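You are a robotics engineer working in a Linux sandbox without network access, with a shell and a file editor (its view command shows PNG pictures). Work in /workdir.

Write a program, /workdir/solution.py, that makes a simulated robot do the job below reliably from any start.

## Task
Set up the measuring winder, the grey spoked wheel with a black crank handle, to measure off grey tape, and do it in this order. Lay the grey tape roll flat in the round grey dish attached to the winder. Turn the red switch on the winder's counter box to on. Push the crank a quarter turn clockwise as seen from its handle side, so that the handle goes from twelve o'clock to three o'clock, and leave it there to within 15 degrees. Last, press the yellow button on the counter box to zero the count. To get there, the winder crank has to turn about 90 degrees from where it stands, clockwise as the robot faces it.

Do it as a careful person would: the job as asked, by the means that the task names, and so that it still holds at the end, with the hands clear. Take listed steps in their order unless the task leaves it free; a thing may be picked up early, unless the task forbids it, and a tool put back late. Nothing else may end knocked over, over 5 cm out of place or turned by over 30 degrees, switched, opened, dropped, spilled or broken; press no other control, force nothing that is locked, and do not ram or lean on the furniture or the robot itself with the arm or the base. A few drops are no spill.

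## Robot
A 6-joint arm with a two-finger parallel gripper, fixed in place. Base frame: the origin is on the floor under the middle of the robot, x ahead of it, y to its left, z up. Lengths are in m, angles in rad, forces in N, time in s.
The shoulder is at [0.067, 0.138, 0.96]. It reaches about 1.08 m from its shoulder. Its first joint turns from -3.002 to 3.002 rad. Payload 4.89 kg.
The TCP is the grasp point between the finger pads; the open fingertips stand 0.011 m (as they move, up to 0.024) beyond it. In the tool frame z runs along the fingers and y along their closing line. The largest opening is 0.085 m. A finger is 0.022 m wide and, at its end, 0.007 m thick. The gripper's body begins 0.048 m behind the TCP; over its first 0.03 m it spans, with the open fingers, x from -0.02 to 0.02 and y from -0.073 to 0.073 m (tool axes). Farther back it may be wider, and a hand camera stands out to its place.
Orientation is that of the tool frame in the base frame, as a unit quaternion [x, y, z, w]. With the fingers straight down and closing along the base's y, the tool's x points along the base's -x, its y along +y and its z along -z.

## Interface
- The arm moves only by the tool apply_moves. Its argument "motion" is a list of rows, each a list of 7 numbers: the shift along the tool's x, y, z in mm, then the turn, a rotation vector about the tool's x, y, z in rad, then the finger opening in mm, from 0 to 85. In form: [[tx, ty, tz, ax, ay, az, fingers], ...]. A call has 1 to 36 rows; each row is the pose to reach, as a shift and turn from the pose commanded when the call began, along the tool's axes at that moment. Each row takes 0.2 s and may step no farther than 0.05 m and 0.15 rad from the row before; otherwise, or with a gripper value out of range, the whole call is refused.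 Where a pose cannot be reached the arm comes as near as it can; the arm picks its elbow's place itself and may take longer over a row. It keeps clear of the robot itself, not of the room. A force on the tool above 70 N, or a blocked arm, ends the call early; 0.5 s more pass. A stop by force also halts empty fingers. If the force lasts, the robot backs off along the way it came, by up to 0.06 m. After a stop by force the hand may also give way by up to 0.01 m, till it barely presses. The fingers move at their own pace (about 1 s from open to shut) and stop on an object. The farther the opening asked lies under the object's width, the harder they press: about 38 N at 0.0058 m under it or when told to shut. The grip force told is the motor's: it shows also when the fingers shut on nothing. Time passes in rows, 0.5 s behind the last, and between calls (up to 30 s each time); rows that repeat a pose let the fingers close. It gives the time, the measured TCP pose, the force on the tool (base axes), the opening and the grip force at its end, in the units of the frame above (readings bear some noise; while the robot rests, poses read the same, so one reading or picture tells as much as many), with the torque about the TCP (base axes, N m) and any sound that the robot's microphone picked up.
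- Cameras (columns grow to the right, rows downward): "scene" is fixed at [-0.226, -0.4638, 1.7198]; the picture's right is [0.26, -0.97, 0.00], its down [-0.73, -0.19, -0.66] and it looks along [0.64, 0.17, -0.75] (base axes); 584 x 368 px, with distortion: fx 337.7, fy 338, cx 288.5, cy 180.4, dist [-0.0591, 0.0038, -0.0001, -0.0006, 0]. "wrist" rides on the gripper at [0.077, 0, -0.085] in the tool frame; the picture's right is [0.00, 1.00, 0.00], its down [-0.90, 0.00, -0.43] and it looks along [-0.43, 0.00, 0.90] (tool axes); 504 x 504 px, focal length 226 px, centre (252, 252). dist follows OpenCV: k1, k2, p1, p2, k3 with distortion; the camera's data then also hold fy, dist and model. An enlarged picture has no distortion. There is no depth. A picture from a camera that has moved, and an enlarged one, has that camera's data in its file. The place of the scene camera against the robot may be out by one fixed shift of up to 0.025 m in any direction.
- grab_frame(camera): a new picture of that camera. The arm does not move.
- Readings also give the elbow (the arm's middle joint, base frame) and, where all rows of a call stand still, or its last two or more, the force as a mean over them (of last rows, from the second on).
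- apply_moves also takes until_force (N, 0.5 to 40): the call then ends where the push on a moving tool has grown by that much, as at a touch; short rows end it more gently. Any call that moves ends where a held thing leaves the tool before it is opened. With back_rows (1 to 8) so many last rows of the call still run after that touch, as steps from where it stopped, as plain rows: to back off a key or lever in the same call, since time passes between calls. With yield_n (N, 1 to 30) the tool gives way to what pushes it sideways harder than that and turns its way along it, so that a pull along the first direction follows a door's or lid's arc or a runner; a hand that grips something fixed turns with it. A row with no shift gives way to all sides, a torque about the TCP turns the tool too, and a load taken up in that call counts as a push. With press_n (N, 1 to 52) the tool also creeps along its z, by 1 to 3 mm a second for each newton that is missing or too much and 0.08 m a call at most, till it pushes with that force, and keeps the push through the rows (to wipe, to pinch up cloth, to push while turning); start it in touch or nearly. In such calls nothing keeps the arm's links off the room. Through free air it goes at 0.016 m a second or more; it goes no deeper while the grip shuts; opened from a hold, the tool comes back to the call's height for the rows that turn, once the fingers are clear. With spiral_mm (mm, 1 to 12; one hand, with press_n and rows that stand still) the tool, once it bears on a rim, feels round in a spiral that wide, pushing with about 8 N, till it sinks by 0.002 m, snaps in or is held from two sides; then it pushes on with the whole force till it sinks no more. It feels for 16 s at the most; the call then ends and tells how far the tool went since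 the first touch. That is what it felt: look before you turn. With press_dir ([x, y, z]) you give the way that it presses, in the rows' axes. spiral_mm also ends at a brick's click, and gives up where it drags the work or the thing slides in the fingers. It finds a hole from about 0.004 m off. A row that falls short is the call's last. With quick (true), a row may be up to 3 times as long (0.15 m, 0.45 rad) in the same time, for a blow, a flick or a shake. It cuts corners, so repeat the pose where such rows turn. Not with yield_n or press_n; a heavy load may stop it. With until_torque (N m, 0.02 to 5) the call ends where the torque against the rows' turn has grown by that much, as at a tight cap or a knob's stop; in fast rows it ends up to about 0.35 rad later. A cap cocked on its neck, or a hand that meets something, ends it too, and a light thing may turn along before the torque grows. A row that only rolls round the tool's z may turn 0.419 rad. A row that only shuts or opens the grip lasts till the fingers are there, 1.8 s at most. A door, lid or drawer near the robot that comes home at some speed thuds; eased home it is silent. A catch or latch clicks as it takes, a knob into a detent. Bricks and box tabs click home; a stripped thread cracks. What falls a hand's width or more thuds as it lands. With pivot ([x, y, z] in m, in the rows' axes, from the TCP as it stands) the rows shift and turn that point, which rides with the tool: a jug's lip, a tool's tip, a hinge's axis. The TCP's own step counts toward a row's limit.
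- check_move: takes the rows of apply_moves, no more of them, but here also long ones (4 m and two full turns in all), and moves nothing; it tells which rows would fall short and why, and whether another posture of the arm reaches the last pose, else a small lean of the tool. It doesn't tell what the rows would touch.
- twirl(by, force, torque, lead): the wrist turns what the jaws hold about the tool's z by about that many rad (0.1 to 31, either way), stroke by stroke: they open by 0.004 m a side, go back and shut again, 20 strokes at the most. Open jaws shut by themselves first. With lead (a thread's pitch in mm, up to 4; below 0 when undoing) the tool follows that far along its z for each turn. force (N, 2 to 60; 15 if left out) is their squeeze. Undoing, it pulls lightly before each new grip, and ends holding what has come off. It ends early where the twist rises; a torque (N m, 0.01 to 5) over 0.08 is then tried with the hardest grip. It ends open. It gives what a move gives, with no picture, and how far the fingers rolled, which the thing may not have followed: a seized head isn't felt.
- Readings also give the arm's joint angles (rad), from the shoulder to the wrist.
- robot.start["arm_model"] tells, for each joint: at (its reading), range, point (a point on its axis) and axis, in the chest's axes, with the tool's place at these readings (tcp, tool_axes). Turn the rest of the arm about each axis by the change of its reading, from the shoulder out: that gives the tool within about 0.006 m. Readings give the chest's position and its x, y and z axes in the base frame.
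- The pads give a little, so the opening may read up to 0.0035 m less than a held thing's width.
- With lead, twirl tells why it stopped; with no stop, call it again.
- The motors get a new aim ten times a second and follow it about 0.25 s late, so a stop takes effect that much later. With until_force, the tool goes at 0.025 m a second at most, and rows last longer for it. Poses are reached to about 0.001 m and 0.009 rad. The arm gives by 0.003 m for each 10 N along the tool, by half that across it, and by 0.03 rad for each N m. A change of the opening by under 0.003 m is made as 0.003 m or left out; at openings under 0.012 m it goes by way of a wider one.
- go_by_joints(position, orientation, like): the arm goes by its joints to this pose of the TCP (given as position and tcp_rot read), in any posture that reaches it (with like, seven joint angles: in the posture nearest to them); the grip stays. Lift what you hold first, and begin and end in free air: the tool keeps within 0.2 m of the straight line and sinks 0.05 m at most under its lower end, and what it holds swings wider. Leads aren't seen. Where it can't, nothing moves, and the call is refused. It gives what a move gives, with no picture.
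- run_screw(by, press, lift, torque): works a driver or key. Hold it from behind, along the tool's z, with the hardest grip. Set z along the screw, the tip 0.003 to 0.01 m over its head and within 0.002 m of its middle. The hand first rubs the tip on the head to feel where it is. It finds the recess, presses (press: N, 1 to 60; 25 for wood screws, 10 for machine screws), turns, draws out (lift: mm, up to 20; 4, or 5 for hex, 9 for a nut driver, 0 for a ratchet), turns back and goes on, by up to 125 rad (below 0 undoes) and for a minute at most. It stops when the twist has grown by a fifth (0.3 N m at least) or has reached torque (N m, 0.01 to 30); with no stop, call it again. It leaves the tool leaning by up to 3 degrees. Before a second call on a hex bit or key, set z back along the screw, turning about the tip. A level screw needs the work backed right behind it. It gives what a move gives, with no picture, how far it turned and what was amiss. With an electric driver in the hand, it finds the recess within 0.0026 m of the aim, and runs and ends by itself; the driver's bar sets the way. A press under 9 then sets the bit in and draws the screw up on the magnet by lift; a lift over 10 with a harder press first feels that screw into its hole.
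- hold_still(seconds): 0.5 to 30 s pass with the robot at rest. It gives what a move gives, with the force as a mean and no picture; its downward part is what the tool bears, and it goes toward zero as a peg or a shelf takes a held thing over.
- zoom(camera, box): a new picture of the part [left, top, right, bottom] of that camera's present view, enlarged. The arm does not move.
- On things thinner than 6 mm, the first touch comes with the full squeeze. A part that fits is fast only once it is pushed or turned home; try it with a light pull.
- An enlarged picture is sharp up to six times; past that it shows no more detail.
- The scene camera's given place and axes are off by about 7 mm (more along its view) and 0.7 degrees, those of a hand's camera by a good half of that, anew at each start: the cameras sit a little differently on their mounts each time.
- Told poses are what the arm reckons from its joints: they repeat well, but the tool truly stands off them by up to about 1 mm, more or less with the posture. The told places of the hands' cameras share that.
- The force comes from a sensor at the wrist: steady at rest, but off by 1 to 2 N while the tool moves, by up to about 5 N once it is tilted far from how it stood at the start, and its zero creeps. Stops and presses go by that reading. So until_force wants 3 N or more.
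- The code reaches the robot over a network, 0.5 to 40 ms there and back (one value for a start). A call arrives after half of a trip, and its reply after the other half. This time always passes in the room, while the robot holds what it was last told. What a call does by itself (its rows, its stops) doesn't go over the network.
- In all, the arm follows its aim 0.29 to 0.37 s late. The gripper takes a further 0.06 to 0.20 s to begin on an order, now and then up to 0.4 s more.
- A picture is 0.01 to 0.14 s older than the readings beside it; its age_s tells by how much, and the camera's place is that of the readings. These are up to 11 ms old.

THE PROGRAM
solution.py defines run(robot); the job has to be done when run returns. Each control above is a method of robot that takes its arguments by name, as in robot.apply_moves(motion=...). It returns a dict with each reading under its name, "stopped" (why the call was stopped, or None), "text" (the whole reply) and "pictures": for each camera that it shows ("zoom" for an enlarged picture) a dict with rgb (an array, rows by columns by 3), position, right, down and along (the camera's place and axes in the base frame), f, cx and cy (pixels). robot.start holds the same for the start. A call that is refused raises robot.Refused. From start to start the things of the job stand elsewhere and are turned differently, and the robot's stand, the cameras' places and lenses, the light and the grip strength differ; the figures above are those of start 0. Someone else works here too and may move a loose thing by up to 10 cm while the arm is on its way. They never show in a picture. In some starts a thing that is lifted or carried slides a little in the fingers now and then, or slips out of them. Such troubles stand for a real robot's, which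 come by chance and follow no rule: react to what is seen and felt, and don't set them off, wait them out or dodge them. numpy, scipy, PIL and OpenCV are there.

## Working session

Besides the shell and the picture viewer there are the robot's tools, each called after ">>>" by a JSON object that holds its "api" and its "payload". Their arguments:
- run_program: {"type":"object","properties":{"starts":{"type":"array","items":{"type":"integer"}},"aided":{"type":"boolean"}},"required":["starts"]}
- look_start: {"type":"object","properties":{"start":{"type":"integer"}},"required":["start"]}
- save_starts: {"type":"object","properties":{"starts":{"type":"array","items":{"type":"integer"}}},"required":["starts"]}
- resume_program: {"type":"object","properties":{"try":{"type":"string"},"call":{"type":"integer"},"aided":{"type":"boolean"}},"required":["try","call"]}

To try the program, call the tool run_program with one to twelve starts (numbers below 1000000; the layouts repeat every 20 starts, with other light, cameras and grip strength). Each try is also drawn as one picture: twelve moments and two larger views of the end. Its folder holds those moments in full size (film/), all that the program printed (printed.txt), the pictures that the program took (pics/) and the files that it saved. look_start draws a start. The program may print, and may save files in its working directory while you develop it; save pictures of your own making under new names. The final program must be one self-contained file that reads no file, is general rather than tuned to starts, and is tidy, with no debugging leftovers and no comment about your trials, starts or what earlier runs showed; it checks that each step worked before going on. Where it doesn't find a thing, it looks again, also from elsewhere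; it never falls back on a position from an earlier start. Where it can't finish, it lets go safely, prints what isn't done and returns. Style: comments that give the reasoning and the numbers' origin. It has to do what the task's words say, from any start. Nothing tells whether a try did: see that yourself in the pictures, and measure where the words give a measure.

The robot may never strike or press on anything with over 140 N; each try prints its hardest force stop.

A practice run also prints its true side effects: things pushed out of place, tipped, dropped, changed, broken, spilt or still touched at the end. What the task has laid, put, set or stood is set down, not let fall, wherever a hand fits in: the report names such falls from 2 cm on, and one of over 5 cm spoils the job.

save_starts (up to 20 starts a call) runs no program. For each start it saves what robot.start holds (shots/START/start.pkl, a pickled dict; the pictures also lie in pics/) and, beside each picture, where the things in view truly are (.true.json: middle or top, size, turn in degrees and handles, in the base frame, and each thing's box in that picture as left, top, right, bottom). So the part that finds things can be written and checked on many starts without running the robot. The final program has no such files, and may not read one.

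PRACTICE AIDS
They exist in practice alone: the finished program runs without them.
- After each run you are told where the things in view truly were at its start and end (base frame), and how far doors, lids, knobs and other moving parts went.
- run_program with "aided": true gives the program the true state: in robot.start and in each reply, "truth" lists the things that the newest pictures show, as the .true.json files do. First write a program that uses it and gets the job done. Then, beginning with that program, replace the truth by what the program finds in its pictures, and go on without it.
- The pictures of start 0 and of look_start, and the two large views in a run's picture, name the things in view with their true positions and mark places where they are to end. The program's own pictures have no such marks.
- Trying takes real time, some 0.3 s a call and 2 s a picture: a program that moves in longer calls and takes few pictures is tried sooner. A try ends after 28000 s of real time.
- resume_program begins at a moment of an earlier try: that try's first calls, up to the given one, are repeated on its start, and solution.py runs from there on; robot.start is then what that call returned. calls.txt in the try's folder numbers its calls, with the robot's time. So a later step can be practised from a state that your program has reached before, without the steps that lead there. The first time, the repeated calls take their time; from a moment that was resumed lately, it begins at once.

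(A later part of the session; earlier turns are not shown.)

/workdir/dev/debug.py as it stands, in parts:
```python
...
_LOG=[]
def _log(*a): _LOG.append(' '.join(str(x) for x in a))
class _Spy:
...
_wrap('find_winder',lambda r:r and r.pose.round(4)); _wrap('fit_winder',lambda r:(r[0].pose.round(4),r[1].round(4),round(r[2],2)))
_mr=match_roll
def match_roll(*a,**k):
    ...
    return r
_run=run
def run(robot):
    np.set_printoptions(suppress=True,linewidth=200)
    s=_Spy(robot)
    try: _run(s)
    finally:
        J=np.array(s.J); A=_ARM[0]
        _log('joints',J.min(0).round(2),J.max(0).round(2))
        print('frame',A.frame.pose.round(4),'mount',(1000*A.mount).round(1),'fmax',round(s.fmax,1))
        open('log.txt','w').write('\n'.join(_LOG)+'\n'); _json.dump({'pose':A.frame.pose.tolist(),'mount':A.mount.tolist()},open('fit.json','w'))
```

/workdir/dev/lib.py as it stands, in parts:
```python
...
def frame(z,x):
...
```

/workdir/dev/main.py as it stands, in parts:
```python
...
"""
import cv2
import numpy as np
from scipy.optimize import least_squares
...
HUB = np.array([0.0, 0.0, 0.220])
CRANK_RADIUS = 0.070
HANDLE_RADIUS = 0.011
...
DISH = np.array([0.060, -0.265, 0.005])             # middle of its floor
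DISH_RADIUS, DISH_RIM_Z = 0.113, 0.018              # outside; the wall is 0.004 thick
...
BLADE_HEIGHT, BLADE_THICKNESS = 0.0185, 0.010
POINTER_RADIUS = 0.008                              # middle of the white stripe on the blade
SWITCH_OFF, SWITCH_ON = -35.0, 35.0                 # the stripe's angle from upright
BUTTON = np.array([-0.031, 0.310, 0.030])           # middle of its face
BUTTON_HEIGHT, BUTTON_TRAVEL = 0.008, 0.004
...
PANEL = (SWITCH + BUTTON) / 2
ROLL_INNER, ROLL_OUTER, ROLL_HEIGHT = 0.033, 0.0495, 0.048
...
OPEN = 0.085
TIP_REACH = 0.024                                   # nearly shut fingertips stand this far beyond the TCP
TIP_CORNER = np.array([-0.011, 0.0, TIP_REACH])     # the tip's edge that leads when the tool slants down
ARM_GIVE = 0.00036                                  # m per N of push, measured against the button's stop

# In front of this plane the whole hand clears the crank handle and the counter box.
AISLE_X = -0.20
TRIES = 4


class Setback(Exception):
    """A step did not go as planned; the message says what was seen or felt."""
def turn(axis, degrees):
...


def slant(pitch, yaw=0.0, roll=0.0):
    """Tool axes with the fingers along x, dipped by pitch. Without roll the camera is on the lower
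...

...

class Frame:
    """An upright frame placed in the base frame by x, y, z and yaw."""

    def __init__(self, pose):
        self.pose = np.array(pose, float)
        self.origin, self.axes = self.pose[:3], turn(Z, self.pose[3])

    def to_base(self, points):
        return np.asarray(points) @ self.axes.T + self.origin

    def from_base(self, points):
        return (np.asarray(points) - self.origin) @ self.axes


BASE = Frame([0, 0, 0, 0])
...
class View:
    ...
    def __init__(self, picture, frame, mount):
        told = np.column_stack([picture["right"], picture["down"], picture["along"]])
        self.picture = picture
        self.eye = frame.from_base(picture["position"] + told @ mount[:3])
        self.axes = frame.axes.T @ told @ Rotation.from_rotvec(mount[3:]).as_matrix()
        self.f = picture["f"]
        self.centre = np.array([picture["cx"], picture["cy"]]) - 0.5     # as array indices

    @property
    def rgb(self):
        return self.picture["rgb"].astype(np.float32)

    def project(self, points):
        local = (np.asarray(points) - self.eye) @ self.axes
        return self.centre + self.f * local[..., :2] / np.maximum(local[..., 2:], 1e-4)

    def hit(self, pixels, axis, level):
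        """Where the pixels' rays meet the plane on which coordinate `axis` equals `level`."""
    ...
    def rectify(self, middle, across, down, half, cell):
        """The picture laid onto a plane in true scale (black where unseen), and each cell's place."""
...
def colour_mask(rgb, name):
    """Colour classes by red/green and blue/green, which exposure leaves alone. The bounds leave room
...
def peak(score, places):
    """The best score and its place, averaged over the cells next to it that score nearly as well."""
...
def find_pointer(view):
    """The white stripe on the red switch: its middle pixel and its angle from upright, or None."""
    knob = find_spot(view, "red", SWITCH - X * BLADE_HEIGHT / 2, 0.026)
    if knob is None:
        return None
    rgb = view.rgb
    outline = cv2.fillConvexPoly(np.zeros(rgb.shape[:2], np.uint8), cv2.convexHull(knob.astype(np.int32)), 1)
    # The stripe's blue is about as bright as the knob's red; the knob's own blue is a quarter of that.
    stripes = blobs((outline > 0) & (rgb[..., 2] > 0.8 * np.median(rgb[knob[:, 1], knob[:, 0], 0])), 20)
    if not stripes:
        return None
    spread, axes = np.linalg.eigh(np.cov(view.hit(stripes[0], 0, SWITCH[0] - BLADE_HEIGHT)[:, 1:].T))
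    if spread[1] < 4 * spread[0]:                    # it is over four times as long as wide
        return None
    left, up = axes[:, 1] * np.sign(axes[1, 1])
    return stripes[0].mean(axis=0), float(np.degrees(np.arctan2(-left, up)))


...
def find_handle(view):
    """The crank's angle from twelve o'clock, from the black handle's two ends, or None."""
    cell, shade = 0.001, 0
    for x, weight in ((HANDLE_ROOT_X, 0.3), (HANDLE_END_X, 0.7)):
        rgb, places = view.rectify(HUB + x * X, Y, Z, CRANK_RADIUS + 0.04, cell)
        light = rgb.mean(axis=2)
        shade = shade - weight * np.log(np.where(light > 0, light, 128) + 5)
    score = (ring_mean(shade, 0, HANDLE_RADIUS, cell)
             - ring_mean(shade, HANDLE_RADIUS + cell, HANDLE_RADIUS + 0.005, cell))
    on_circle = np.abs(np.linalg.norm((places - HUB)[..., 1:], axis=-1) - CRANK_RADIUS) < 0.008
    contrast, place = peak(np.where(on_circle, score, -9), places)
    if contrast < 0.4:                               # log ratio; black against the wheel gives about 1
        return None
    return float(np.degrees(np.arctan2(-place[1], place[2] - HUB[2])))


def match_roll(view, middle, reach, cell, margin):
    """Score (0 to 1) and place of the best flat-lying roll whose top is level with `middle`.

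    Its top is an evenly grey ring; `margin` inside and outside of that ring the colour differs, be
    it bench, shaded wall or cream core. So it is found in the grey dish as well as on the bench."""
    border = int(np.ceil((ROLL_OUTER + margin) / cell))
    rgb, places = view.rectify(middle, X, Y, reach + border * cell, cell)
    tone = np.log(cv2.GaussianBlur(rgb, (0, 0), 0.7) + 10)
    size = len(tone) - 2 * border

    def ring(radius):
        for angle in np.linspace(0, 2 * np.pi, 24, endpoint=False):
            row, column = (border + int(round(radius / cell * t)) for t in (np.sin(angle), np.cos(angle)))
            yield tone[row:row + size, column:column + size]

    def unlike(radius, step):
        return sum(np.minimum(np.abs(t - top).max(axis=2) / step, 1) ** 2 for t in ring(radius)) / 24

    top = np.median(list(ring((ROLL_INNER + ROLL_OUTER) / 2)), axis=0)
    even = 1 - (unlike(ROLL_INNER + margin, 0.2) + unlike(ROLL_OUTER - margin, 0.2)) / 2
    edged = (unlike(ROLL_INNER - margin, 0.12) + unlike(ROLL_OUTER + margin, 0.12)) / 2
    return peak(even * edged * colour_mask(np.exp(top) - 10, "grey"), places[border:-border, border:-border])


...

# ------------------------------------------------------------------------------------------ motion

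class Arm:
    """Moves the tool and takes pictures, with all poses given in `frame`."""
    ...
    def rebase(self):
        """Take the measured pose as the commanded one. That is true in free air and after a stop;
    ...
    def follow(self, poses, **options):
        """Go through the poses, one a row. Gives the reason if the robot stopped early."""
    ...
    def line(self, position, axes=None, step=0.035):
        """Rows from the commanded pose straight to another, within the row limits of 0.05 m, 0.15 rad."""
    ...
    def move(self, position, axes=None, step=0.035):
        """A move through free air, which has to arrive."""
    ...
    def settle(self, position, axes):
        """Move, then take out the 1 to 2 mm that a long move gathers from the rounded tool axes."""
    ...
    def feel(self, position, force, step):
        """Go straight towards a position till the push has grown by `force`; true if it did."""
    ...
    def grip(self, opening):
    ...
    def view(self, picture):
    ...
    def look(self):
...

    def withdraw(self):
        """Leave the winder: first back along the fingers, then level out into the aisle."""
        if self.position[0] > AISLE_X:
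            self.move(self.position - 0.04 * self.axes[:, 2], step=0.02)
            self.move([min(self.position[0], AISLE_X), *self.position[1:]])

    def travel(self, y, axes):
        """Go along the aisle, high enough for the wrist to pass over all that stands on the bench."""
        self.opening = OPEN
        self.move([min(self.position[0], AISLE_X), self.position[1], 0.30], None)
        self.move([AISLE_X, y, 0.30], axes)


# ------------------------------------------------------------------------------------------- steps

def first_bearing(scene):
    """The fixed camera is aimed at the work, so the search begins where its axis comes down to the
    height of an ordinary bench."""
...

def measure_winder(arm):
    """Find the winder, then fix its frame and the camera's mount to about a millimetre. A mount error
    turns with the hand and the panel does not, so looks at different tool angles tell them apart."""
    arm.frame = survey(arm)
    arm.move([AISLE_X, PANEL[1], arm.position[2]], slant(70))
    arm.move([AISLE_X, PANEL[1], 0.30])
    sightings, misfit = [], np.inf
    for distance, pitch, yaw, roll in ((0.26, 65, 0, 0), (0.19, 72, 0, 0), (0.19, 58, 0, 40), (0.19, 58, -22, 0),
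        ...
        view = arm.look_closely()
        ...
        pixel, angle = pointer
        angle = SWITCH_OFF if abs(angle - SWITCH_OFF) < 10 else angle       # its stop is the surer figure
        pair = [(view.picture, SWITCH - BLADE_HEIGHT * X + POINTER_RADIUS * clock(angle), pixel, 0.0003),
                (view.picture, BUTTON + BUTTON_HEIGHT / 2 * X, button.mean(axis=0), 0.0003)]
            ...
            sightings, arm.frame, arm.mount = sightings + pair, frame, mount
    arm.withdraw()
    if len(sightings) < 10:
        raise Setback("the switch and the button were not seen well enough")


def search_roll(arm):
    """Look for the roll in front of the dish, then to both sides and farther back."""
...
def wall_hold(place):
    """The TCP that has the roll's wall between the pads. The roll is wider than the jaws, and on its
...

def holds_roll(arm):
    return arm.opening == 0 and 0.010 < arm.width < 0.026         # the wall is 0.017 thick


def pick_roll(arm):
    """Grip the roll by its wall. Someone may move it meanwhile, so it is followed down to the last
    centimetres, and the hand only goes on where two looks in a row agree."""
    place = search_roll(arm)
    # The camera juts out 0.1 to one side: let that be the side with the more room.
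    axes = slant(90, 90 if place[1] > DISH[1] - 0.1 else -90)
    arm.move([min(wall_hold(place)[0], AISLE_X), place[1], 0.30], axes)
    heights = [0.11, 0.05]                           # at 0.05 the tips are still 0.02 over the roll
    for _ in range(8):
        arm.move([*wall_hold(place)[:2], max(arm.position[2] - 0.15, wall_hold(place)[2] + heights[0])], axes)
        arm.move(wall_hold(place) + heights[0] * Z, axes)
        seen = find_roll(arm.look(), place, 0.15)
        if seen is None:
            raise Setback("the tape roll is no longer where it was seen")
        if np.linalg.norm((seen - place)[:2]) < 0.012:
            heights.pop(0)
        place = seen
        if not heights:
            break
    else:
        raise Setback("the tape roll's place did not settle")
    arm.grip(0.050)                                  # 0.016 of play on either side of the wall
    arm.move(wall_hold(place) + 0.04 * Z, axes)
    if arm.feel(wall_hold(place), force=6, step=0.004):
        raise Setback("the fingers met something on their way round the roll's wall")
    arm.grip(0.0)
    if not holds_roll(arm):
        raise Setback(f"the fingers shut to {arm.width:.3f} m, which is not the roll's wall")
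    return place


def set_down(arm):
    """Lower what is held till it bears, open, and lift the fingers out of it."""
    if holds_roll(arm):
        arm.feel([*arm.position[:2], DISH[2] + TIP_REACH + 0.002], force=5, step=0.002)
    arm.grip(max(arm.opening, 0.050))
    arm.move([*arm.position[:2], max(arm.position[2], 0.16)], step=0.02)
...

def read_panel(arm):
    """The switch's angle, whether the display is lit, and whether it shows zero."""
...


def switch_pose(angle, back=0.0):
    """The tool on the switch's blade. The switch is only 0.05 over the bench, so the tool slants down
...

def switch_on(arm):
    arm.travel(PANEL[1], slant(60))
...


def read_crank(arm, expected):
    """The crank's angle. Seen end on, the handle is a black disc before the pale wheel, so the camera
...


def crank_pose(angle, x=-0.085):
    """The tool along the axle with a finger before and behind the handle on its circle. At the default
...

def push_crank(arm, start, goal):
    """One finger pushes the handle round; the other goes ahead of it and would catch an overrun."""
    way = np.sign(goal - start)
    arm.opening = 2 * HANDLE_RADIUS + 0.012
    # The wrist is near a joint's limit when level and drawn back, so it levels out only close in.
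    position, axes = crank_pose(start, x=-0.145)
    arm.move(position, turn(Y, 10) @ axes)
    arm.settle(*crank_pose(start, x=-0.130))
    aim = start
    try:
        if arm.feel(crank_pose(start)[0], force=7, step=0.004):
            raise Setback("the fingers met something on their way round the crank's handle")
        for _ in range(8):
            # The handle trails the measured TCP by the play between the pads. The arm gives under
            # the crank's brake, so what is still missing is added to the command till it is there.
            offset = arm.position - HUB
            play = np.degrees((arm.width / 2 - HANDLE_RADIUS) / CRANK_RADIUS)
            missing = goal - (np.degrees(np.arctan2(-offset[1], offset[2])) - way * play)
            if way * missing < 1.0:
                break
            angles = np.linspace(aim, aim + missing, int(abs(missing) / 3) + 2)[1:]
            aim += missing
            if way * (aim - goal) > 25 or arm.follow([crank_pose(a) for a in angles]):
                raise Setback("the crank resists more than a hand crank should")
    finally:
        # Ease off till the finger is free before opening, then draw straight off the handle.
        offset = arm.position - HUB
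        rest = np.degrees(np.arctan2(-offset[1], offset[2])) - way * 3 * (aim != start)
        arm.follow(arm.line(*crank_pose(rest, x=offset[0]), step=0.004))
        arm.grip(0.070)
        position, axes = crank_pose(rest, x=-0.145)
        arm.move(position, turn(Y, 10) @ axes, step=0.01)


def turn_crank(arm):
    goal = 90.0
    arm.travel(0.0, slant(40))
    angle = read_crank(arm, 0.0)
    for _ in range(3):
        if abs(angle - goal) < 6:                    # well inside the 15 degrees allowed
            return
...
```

```bash
cd /workdir; python3 - <<'EOF'
s=open('dev/main.py').read()
def swap(a,b,new):
    global s
    i=s.index(a); j=s.index(b,i) if b else len(s); s=s[:i]+new+s[j:]

swap('def match_roll','# ------------------------------------------------------------------------------------------ motion','''def match_roll(view, middle, axes, reach, cell, margin):
    """For each place in the plane through `middle` along the first two axes, how much it looks like
    the middle of the roll's top face (0 to 1), and those places.

    That face is an evenly grey ring; `margin` inside and outside of it the colour differs, be it
    bench, shaded wall or cream core. So the roll is found in the grey dish as well as on the bench."""
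    border = int(np.ceil((ROLL_OUTER + margin) / cell))
    rgb, places = view.rectify(middle, axes[:, 0], axes[:, 1], reach + border * cell, cell)
    tone = np.log(cv2.GaussianBlur(rgb, (0, 0), 0.7) + 10)
    size, count = len(tone) - 2 * border, 24

    def ring(radius):
        for angle in np.arange(count) * 2 * np.pi / count:
            row, column = (border + int(round(radius / cell * t)) for t in (np.sin(angle), np.cos(angle)))
            yield tone[row:row + size, column:column + size]

    def unlike(radius, step):
        return sum(np.minimum(np.abs(t - top).max(axis=2) / step, 1) ** 2 for t in ring(radius)) / count

    top = np.median(list(ring((ROLL_INNER + ROLL_OUTER) / 2)), axis=0)
    even = 1 - (unlike(ROLL_INNER + margin, 0.2) + unlike(ROLL_OUTER - margin, 0.2)) / 2
    edged = (unlike(ROLL_INNER - margin, 0.12) + unlike(ROLL_OUTER + margin, 0.12)) / 2
    return even * edged * colour_mask(np.exp(top) - 10, "grey"), places[border:-border, border:-border]


def find_roll(view, near, reach):
    """The point one roll's height under the middle of the roll's top, within `reach` of a place, or
    None. The roll may lie on the bench, in the dish or on a reel (0.016 thick), or lean on an edge."""
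    level = np.eye(3)
    lies = [(lift, level) for lift in (0.0, 0.005, 0.010, 0.016)]
    lies += [(0.001 * tilt - 0.002, turn(turn(Z, way) @ X, tilt)) for tilt in (12, 20) for way in range(0, 360, 45)]
    rough, places = match_roll(view, np.array([near[0], near[1], ROLL_HEIGHT + 0.005]), level, reach, 0.003, 0.005)
    found = []
    for _ in range(3):
        place = peak(rough, places)[1]
        rough[np.linalg.norm(places - place, axis=-1) < ROLL_OUTER] = 0
        for lift, axes in lies:
            middle = view.hit(view.project(place), 2, ROLL_HEIGHT + lift)
            score, top = peak(*match_roll(view, middle, axes, 0.010, 0.001, 0.0025))
            found.append((score - 0.03 * (axes is not level), top))      # in doubt it lies flat
        if max(score for score, _ in found) > 0.85:
            break
    score, top = max(found, key=lambda item: item[0])
    return top - ROLL_HEIGHT * Z if score > 0.68 else None


''')

swap('def holds_roll','def read_panel','''def holds_roll(arm):
    """The wall is 0.017 thick, and up to 0.03 between upright pads while the roll leans."""
    return arm.opening == 0 and 0.010 < arm.width < 0.034


def pick_roll(arm):
    """Grip the roll by its wall. Someone may move it meanwhile, so it is followed down to the last
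    centimetres, and the hand only goes on where two looks in a row agree."""
    place = search_roll(arm)
    # The camera juts out 0.1 to one side: let that be the side with the more room.
    axes = slant(90, 90 if place[1] > DISH[1] - 0.1 else -90)
    arm.move([min(wall_hold(place)[0], AISLE_X), place[1], TRAVEL_Z], axes)
    heights = [0.12, 0.06]                           # at 0.06 the tips are still 0.03 over the roll
    for _ in range(8):
        hover = wall_hold(place) + heights[0] * Z
        arm.move([hover[0], hover[1], max(arm.position[2] - 0.1, hover[2])], axes)
        arm.move(hover, axes)
        seen = find_roll(arm.look(), place, 0.15)
        if seen is None:
            raise Setback("the tape roll is no longer where it was seen")
        if np.linalg.norm((seen - place)[:2]) < 0.012:
            heights.pop(0)
        place = seen
        if not heights:
            break
    else:
        raise Setback("the tape roll's place did not settle")
    arm.grip(WALL_OPENING)
    arm.move(wall_hold(place) + 0.05 * Z, axes)
    if arm.feel(wall_hold(place), force=6, step=0.004):
        raise Setback("the fingers met something on their way round the roll's wall")
    arm.grip(0.0)
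    if not holds_roll(arm):
        raise Setback(f"the fingers shut to {arm.width:.3f} m, which is not the roll's wall")
    return place


def carry_roll(arm, place):
    """Carry the roll low, its underside 0.02 over the dish's rim, and come at the dish from the front
    so as to pass the wheel. From before the wheel, first draw back into the aisle."""
    corners = [place[:2], (place[0], DISH[1]), DISH[:2]]
    if place[1] > DISH[1] + 0.08 and place[0] > AISLE_X + ROLL_OUTER:
        corners[1:2] = [(AISLE_X + ROLL_OUTER, y) for y in (place[1], DISH[1])]
    for x, y in corners:
        arm.move(wall_hold(np.array([x, y, DISH_RIM_Z + 0.02])), step=0.015)
        if not holds_roll(arm):
            raise Setback("the tape roll slipped out of the fingers")


def set_down(arm):
    """Lower what is held till it bears, open, and lift the fingers out of it. The roll may have slid in
    the grip, so the way down is felt, at most till the fingertips are about to touch."""
    if holds_roll(arm):
        arm.feel([*arm.position[:2], DISH[2] + TIP_REACH + 0.002], force=5, step=0.002)
    arm.grip(max(arm.opening, WALL_OPENING))
    arm.move([*arm.position[:2], max(arm.position[2], 0.16)], step=0.02)


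def lay_roll(arm, _):
    try:
        carry_roll(arm, pick_roll(arm))
    finally:
        set_down(arm)
    arm.grip(OPEN)
    place = find_roll(arm.look(), DISH, 0.12)
    # With its ring facing up and this near the middle, it cannot be resting on the rim.
    if place is None or np.linalg.norm((place - DISH)[:2]) > DISH_RADIUS - ROLL_OUTER - 0.02:
        raise Setback("the tape roll is not seen lying flat in the dish")


''')

swap('def switch_on','def read_crank','''def turn_blade(arm, start, end):
    """Grip the switch's blade, turn the hand about the switch's own axis, and let go."""
    arm.opening = BLADE_OPENING
    arm.settle(*switch_pose(start, back=0.04))
    try:
        if arm.feel(switch_pose(start)[0], force=7, step=0.004):
            raise Setback("the fingers met something on their way round the switch")
        arm.grip(0.0)
        if abs(arm.width - BLADE_THICKNESS) > 0.005:
            raise Setback(f"the fingers shut to {arm.width:.3f} m, which is not the switch's blade")
        arm.follow([switch_pose(angle) for angle in arc(start, end)])
    finally:
        arm.grip(BLADE_OPENING)
        arm.rebase()
        arm.move(arm.position - 0.04 * arm.axes[:, 2], step=0.01)


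def switch_on(arm, retries):
    arm.travel(PANEL[1], slant(60))
    angle, lit, _ = read_panel(arm)
    if not lit or angle < SWITCH_ON - POINTER_ERROR:
        # Aim a little past the stop to take up the give of arm and pads; more if that was not enough.
        turn_blade(arm, angle, SWITCH_ON + 1.5 + 2.5 * retries)
        angle, lit, _ = read_panel(arm)
    if not lit or angle < SWITCH_ON - POINTER_ERROR:
        raise Setback(f"the switch stands at {angle:.0f} degrees and the display is {'lit' if lit else 'dark'}")


''')

swap('def push_crank',None,'''def push_crank(arm, start, goal):
    """One finger pushes the handle round; the other goes ahead of it and would catch an overrun."""
    way = np.sign(goal - start)
    arm.opening = 2 * HANDLE_RADIUS + 0.012
    # Level and drawn back, the wrist is near a joint's limit, so the tool levels out only close in.
    position, axes = crank_pose(start, x=-0.145)
    arm.move(position, turn(Y, 10) @ axes)
    arm.settle(*crank_pose(start, x=-0.130))
    aim = start
    try:
        if arm.feel(crank_pose(start)[0], force=7, step=0.004):
            raise Setback("the fingers met something on their way round the crank's handle")
        for _ in range(8):
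            # The handle trails the measured TCP by the play between the pads. The arm gives under
            # the crank's brake, so what is still missing is added to the command till it is there.
            play = np.degrees((arm.width / 2 - HANDLE_RADIUS) / CRANK_RADIUS)
            missing = goal - (clock_angle(arm.position - HUB) - way * play)
            if way * missing < 1.0:
                break
            angles, aim = arc(aim, aim + missing), aim + missing
            # Leading the goal by 30 degrees would take some 60 N.
            if way * (aim - goal) > 30 or arm.follow([crank_pose(angle) for angle in angles]):
                raise Setback("the crank resists more than a hand crank should")
    finally:
        # Ease off till the finger is free before opening, then draw straight off the handle.
        rest = clock_angle(arm.position - HUB) - (0 if aim == start else 3 * way)
        arm.follow(arm.line(*crank_pose(rest, x=arm.position[0]), step=0.004))
        arm.grip(0.070)
        position, axes = crank_pose(rest, x=-0.145)
        arm.move(position, turn(Y, 10) @ axes, step=0.01)


def turn_crank(arm, retries):
    goal, enough = 90.0, 6.0                         # well inside the 15 degrees allowed
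    arm.travel(0.0, slant(40))
    angle = read_crank(arm, goal if retries else 0.0)
    if abs(angle - goal) > enough:
        push_crank(arm, angle, goal)
        angle = read_crank(arm, goal)
    if abs(angle - goal) > enough:
        raise Setback(f"the crank stands {angle:.0f} degrees from twelve o'clock")


def zero_count(arm, _):
    """Press the button along its axis with the shut fingertips, the tool slanting down so that hand
    and camera clear the bench."""
    axes = slant(50)
    touch = BUTTON - axes @ TIP_CORNER
    arm.travel(PANEL[1], slant(60))
    arm.grip(0.0)
    arm.move(touch - 0.03 * X + 0.02 * Z, axes)
    arm.settle(touch - 0.008 * X, axes)
    # Against the arm's give each 0.003 step adds some 8 N. The button is home when it is well in and
    # a step no longer moves it; 50 N is more than any button takes.
    unloaded = np.array(arm.reading["force"])
    for depth in np.arange(BUTTON_TRAVEL + 0.001, 0.025, 0.003):
        before = arm.position[0]
        stopped = arm.follow(arm.line(touch + depth * X, step=0.002))
        home = arm.position[0] - before < 0.0005 and arm.position[0] - touch[0] > BUTTON_TRAVEL / 2
        if stopped or home or np.linalg.norm(arm.reading["force"] - unloaded) > 50:
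            break
    arm.move(touch - 0.03 * X, step=0.01)
    arm.move(touch - 0.05 * X + 0.06 * Z)
    _, lit, zero = read_panel(arm)
    if not (lit and zero):
        raise Setback("the display does not show zero")


def attempt(arm, step, tries):
    """Run a step, afresh after a setback, and draw clear of the winder each time. True if it worked."""
    done = False
    for retries in range(tries):
        try:
            step(arm, retries)
            done = True
        except (Setback, arm.robot.Refused) as setback:
            print(f"Setback: {setback}.")
        try:
            arm.withdraw()
        except (Setback, arm.robot.Refused) as setback:
            print(f"Setback while withdrawing: {setback}.")
        if done:
            break
    return done


def run(robot):
    arm = Arm(robot)
    steps = [("find the winder", measure_winder, 3),
             ("lay the tape roll in the dish", lay_roll, 8),
             ("turn the switch on", switch_on, 3),
             ("push the crank a quarter turn", turn_crank, 4),
             ("zero the count", zero_count, 3)]
    # The order is part of the job, so nothing is done after a step that failed.
    for index, (_, step, tries) in enumerate(steps):
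        if not attempt(arm, step, tries):
            print("Not done: " + ", ".join(name for name, _, _ in steps[index:]) + ".")
            return
    print("The winder is set up.")
''')

swap('    def withdraw','# ------------------------------------------------------------------------------------------- steps','''    def withdraw(self):
        """Leave the winder: back along the fingers, level out into the aisle, and up."""
        if self.frame is BASE:                       # not found yet, so the hand is still high up
            return
        self.rebase()
        if self.position[0] > AISLE_X + 0.005:
            self.move(self.position - 0.03 * self.axes[:, 2], step=0.02)
            self.move([min(self.position[0], AISLE_X), *self.position[1:]])
        self.move([*self.position[:2], max(self.position[2], TRAVEL_Z)])

    def travel(self, y, axes):
        """Go along the aisle with open fingers."""
        self.opening = OPEN
        self.move([AISLE_X, y, TRAVEL_Z], axes)


''')
s=s.replace('''ARM_GIVE = 0.00036                                  # m per N of push, measured against the button's stop

# In front of this plane the whole hand clears the crank handle and the counter box.
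AISLE_X = -0.20
TRIES = 4
''','''WALL_OPENING = 0.050                                # 0.016 of play on either side of the roll's wall
BLADE_OPENING = 0.030                               # 0.010 of play on either side of the switch's blade

# The hand travels along an aisle 0.1 before the crank handle's end, high over the things on the bench.
AISLE_X, TRAVEL_Z = -0.20, 0.30
''')
s=s.replace('''SWITCH_OFF, SWITCH_ON = -35.0, 35.0                 # the stripe's angle from upright
''','''SWITCH_OFF, SWITCH_ON = -35.0, 35.0                 # the stripe's angle from upright at the two stops
POINTER_ERROR = 7.0                                 # twice what slanting views misread that angle by
''')
s=s.replace('''class Frame:''','''def clock_angle(offset):
    return float(np.degrees(np.arctan2(-offset[1], offset[2])))


def arc(start, end):
    """Angles from after `start` to `end`, in rows of at most 3 degrees."""
    return np.linspace(start, end, int(abs(end - start) / 3) + 2)[1:]


class Frame:''')
s=s.replace('''    left, up = axes[:, 1] * np.sign(axes[1, 1])
    return stripes[0].mean(axis=0), float(np.degrees(np.arctan2(-left, up)))''','''    angle = clock_angle([0, *axes[:, 1] * np.sign(axes[1, 1])])
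    # Where it reads as off, the switch's stop is the surer figure.
    return stripes[0].mean(axis=0), SWITCH_OFF if abs(angle - SWITCH_OFF) < POINTER_ERROR else angle''')
s=s.replace('''        angle = SWITCH_OFF if abs(angle - SWITCH_OFF) < 10 else angle       # its stop is the surer figure
''','')
s=s.replace('return float(np.degrees(np.arctan2(-place[1], place[2] - HUB[2])))','return clock_angle(place - HUB)')
s=s.replace('def measure_winder(arm):','def measure_winder(arm, _):')
s=s.replace('''    arm.move([AISLE_X, PANEL[1], 0.30])
''','''    arm.travel(PANEL[1], slant(70))
''').replace('''    arm.withdraw()
    if len(sightings)''','''    if len(sightings)''').replace("sightings, misfit = [], np.inf","sightings = []")
s=s.replace('''        self.picture = picture
''','''        self.picture, self.rgb = picture, None
''') if False else s
s=s.replace('''    @property
    def rgb(self):''','''    @cached_property
    def rgb(self):''').replace('import cv2\n','from functools import cached_property\n\nimport cv2\n')
open('dev/main.py','w').write(s)

d=open('dev/debug.py').read()
i=d.index('_mr=match_roll'); j=d.index('_run=run')
d=d[:i]+'''_POSES=[]
_fo=Arm.follow
def _f(self,poses,**k):
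    _POSES.extend([[*self.frame.to_base(p),*Rotation.from_matrix(self.frame.axes@a).as_quat(),self.opening,self.robot.n] for p,a in poses]); return _fo(self,poses,**k)
Arm.follow=_f
'''+d[j:]
d=d.replace("'mount':A.mount.tolist()}","'mount':A.mount.tolist(),'poses':np.array(_POSES).tolist()}").replace("_log(*a): _LOG.append(' '.join(str(x) for x in a))","_log(*a): _LOG.append(' '.join(' '.join(str(x) for x in a).replace('array','').split())[:190])")
open('dev/debug.py','w').write(d)
EOF
cat > dev/scen.py <<'EOF'

# ---- scenario: leave the roll on the dish's rim at several places, then recover
def _run(robot):
    arm=Arm(robot); attempt(arm,measure_winder,3)
    for r,a in ((0.113,180),(0.085,200),(0.135,170),(0.10,265),(0.125,240),(0.075,150)):
        arm.withdraw(); place=pick_roll(arm); carry_roll(arm,place)
        tgt=DISH+r*turn(Z,a)@X; tgt[2]=DISH_RIM_Z+0.02
        arm.move(wall_hold(tgt),step=0.015); arm.grip(WALL_OPENING); arm.move(arm.position+0.1*Z); arm.withdraw(); arm.travel(DISH[1],slant(95)); 
        robot.hold_still(seconds=1); t=robot.grab_frame(camera='wrist')['truth']
        for q in t:
            if q['name']=='tape roll' and abs(arm.frame.from_base(q['centre'])[1]+0.2)<0.4: print('SCEN',r,a,arm.frame.from_base(q['centre']).round(3),q['tilt']); _log('SCEN',arm.frame.from_base(q['centre']).round(3),q['tilt'])
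        print(attempt(arm,lay_roll,3))
EOF
cat dev/main.py dev/debug.py dev/scen.py > solution.py; python3 -m pyflakes dev/main.py 2>&1 | head
```

```text
python3.13: No module named pyflakes
```

>>> {"api": "run_program", "payload": {"starts": [4], "aided": true}}

```text
start 4: the program crashed; ended at 54 s after 47 calls; force stops 0; side effects: none; picture: runs/011_start4/film.png
truly, at the start (base frame, m): tape roll middle [0.412, -0.425, 0.824], turned 28.0 degrees; pay-off dish top [0.81, -0.245, 0.805], turned -90.0 degrees; measuring winder power switch middle [0.717, 0.225, 0.85], turned to 0.0 degrees (shut 0.0, open 70.0); winder crank middle [0.756, 0.02, 1.024], turned to 0.0 degrees (shut 0.0, open 360.0); zero button middle [0.724, 0.33, 0.83], slid to -0.0 (shut 0.0, open 0.004); tape reel middle [0.47, -0.143, 0.808], turned -90.0 degrees
truly, at the end (base frame, m): tape roll middle [0.491, -0.41, 0.824], turned 28.0 degrees; pay-off dish top [0.81, -0.245, 0.805], turned -90.0 degrees; measuring winder power switch middle [0.717, 0.225, 0.85], turned to 0.0 degrees (shut 0.0, open 70.0); winder crank middle [0.756, 0.02, 1.024], turned to 0.0 degrees (shut 0.0, open 360.0); zero button middle [0.724, 0.33, 0.83], slid to -0.0 (shut 0.0, open 0.004); tape reel middle [0.47, -0.593, 0.808], turned 180.0 degrees; tape reel middle [0.47, -0.143, 0.808], turned -90.0 degrees; laser marker door middle [0.698, -0.701, 0.966], turned to 0.0 degrees (shut 0.0, open 110.0)
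truly, parts that move: measuring winder power switch turns from 0 (shut) to 70 (open) degrees: 0 at the start, 0 to 0 on the way, 0 at the end; winder crank turns from 0 (shut) to 360 (open) degrees: 0 at the start, 0 to 0 on the way, 0 at the end; zero button slides from 0 (shut) to 4 (open) mm: -0 at the start, -0 to -0 on the way, -0 at the end; laser marker door turns from 0 (shut) to 110 (open) degrees: 0 at the start, 0 to 0 on the way, 0 at the end
frame [ 0.7493  0.0196  0.7998 -0.125 ] mount [ 3.5  0.5 -0.7  5.5 -0.6  1.7] fmax 2.1
Traceback (most recent call last):
  File "solution.py", line 779, in run
    try: _run(s)
         ~~~~^^^
  File "solution.py", line 790, in _run
    arm.withdraw(); place=pick_roll(arm); carry_roll(arm,place)
                          ~~~~~~~~~^^^^^
  File "solution.py", line 537, in pick_roll
    raise Setback(f"the fingers shut to {arm.width:.3f} m, which is not the roll's wall")
<run_path>.Setback: the fingers shut to 0.000 m, which is not the roll's wall
```

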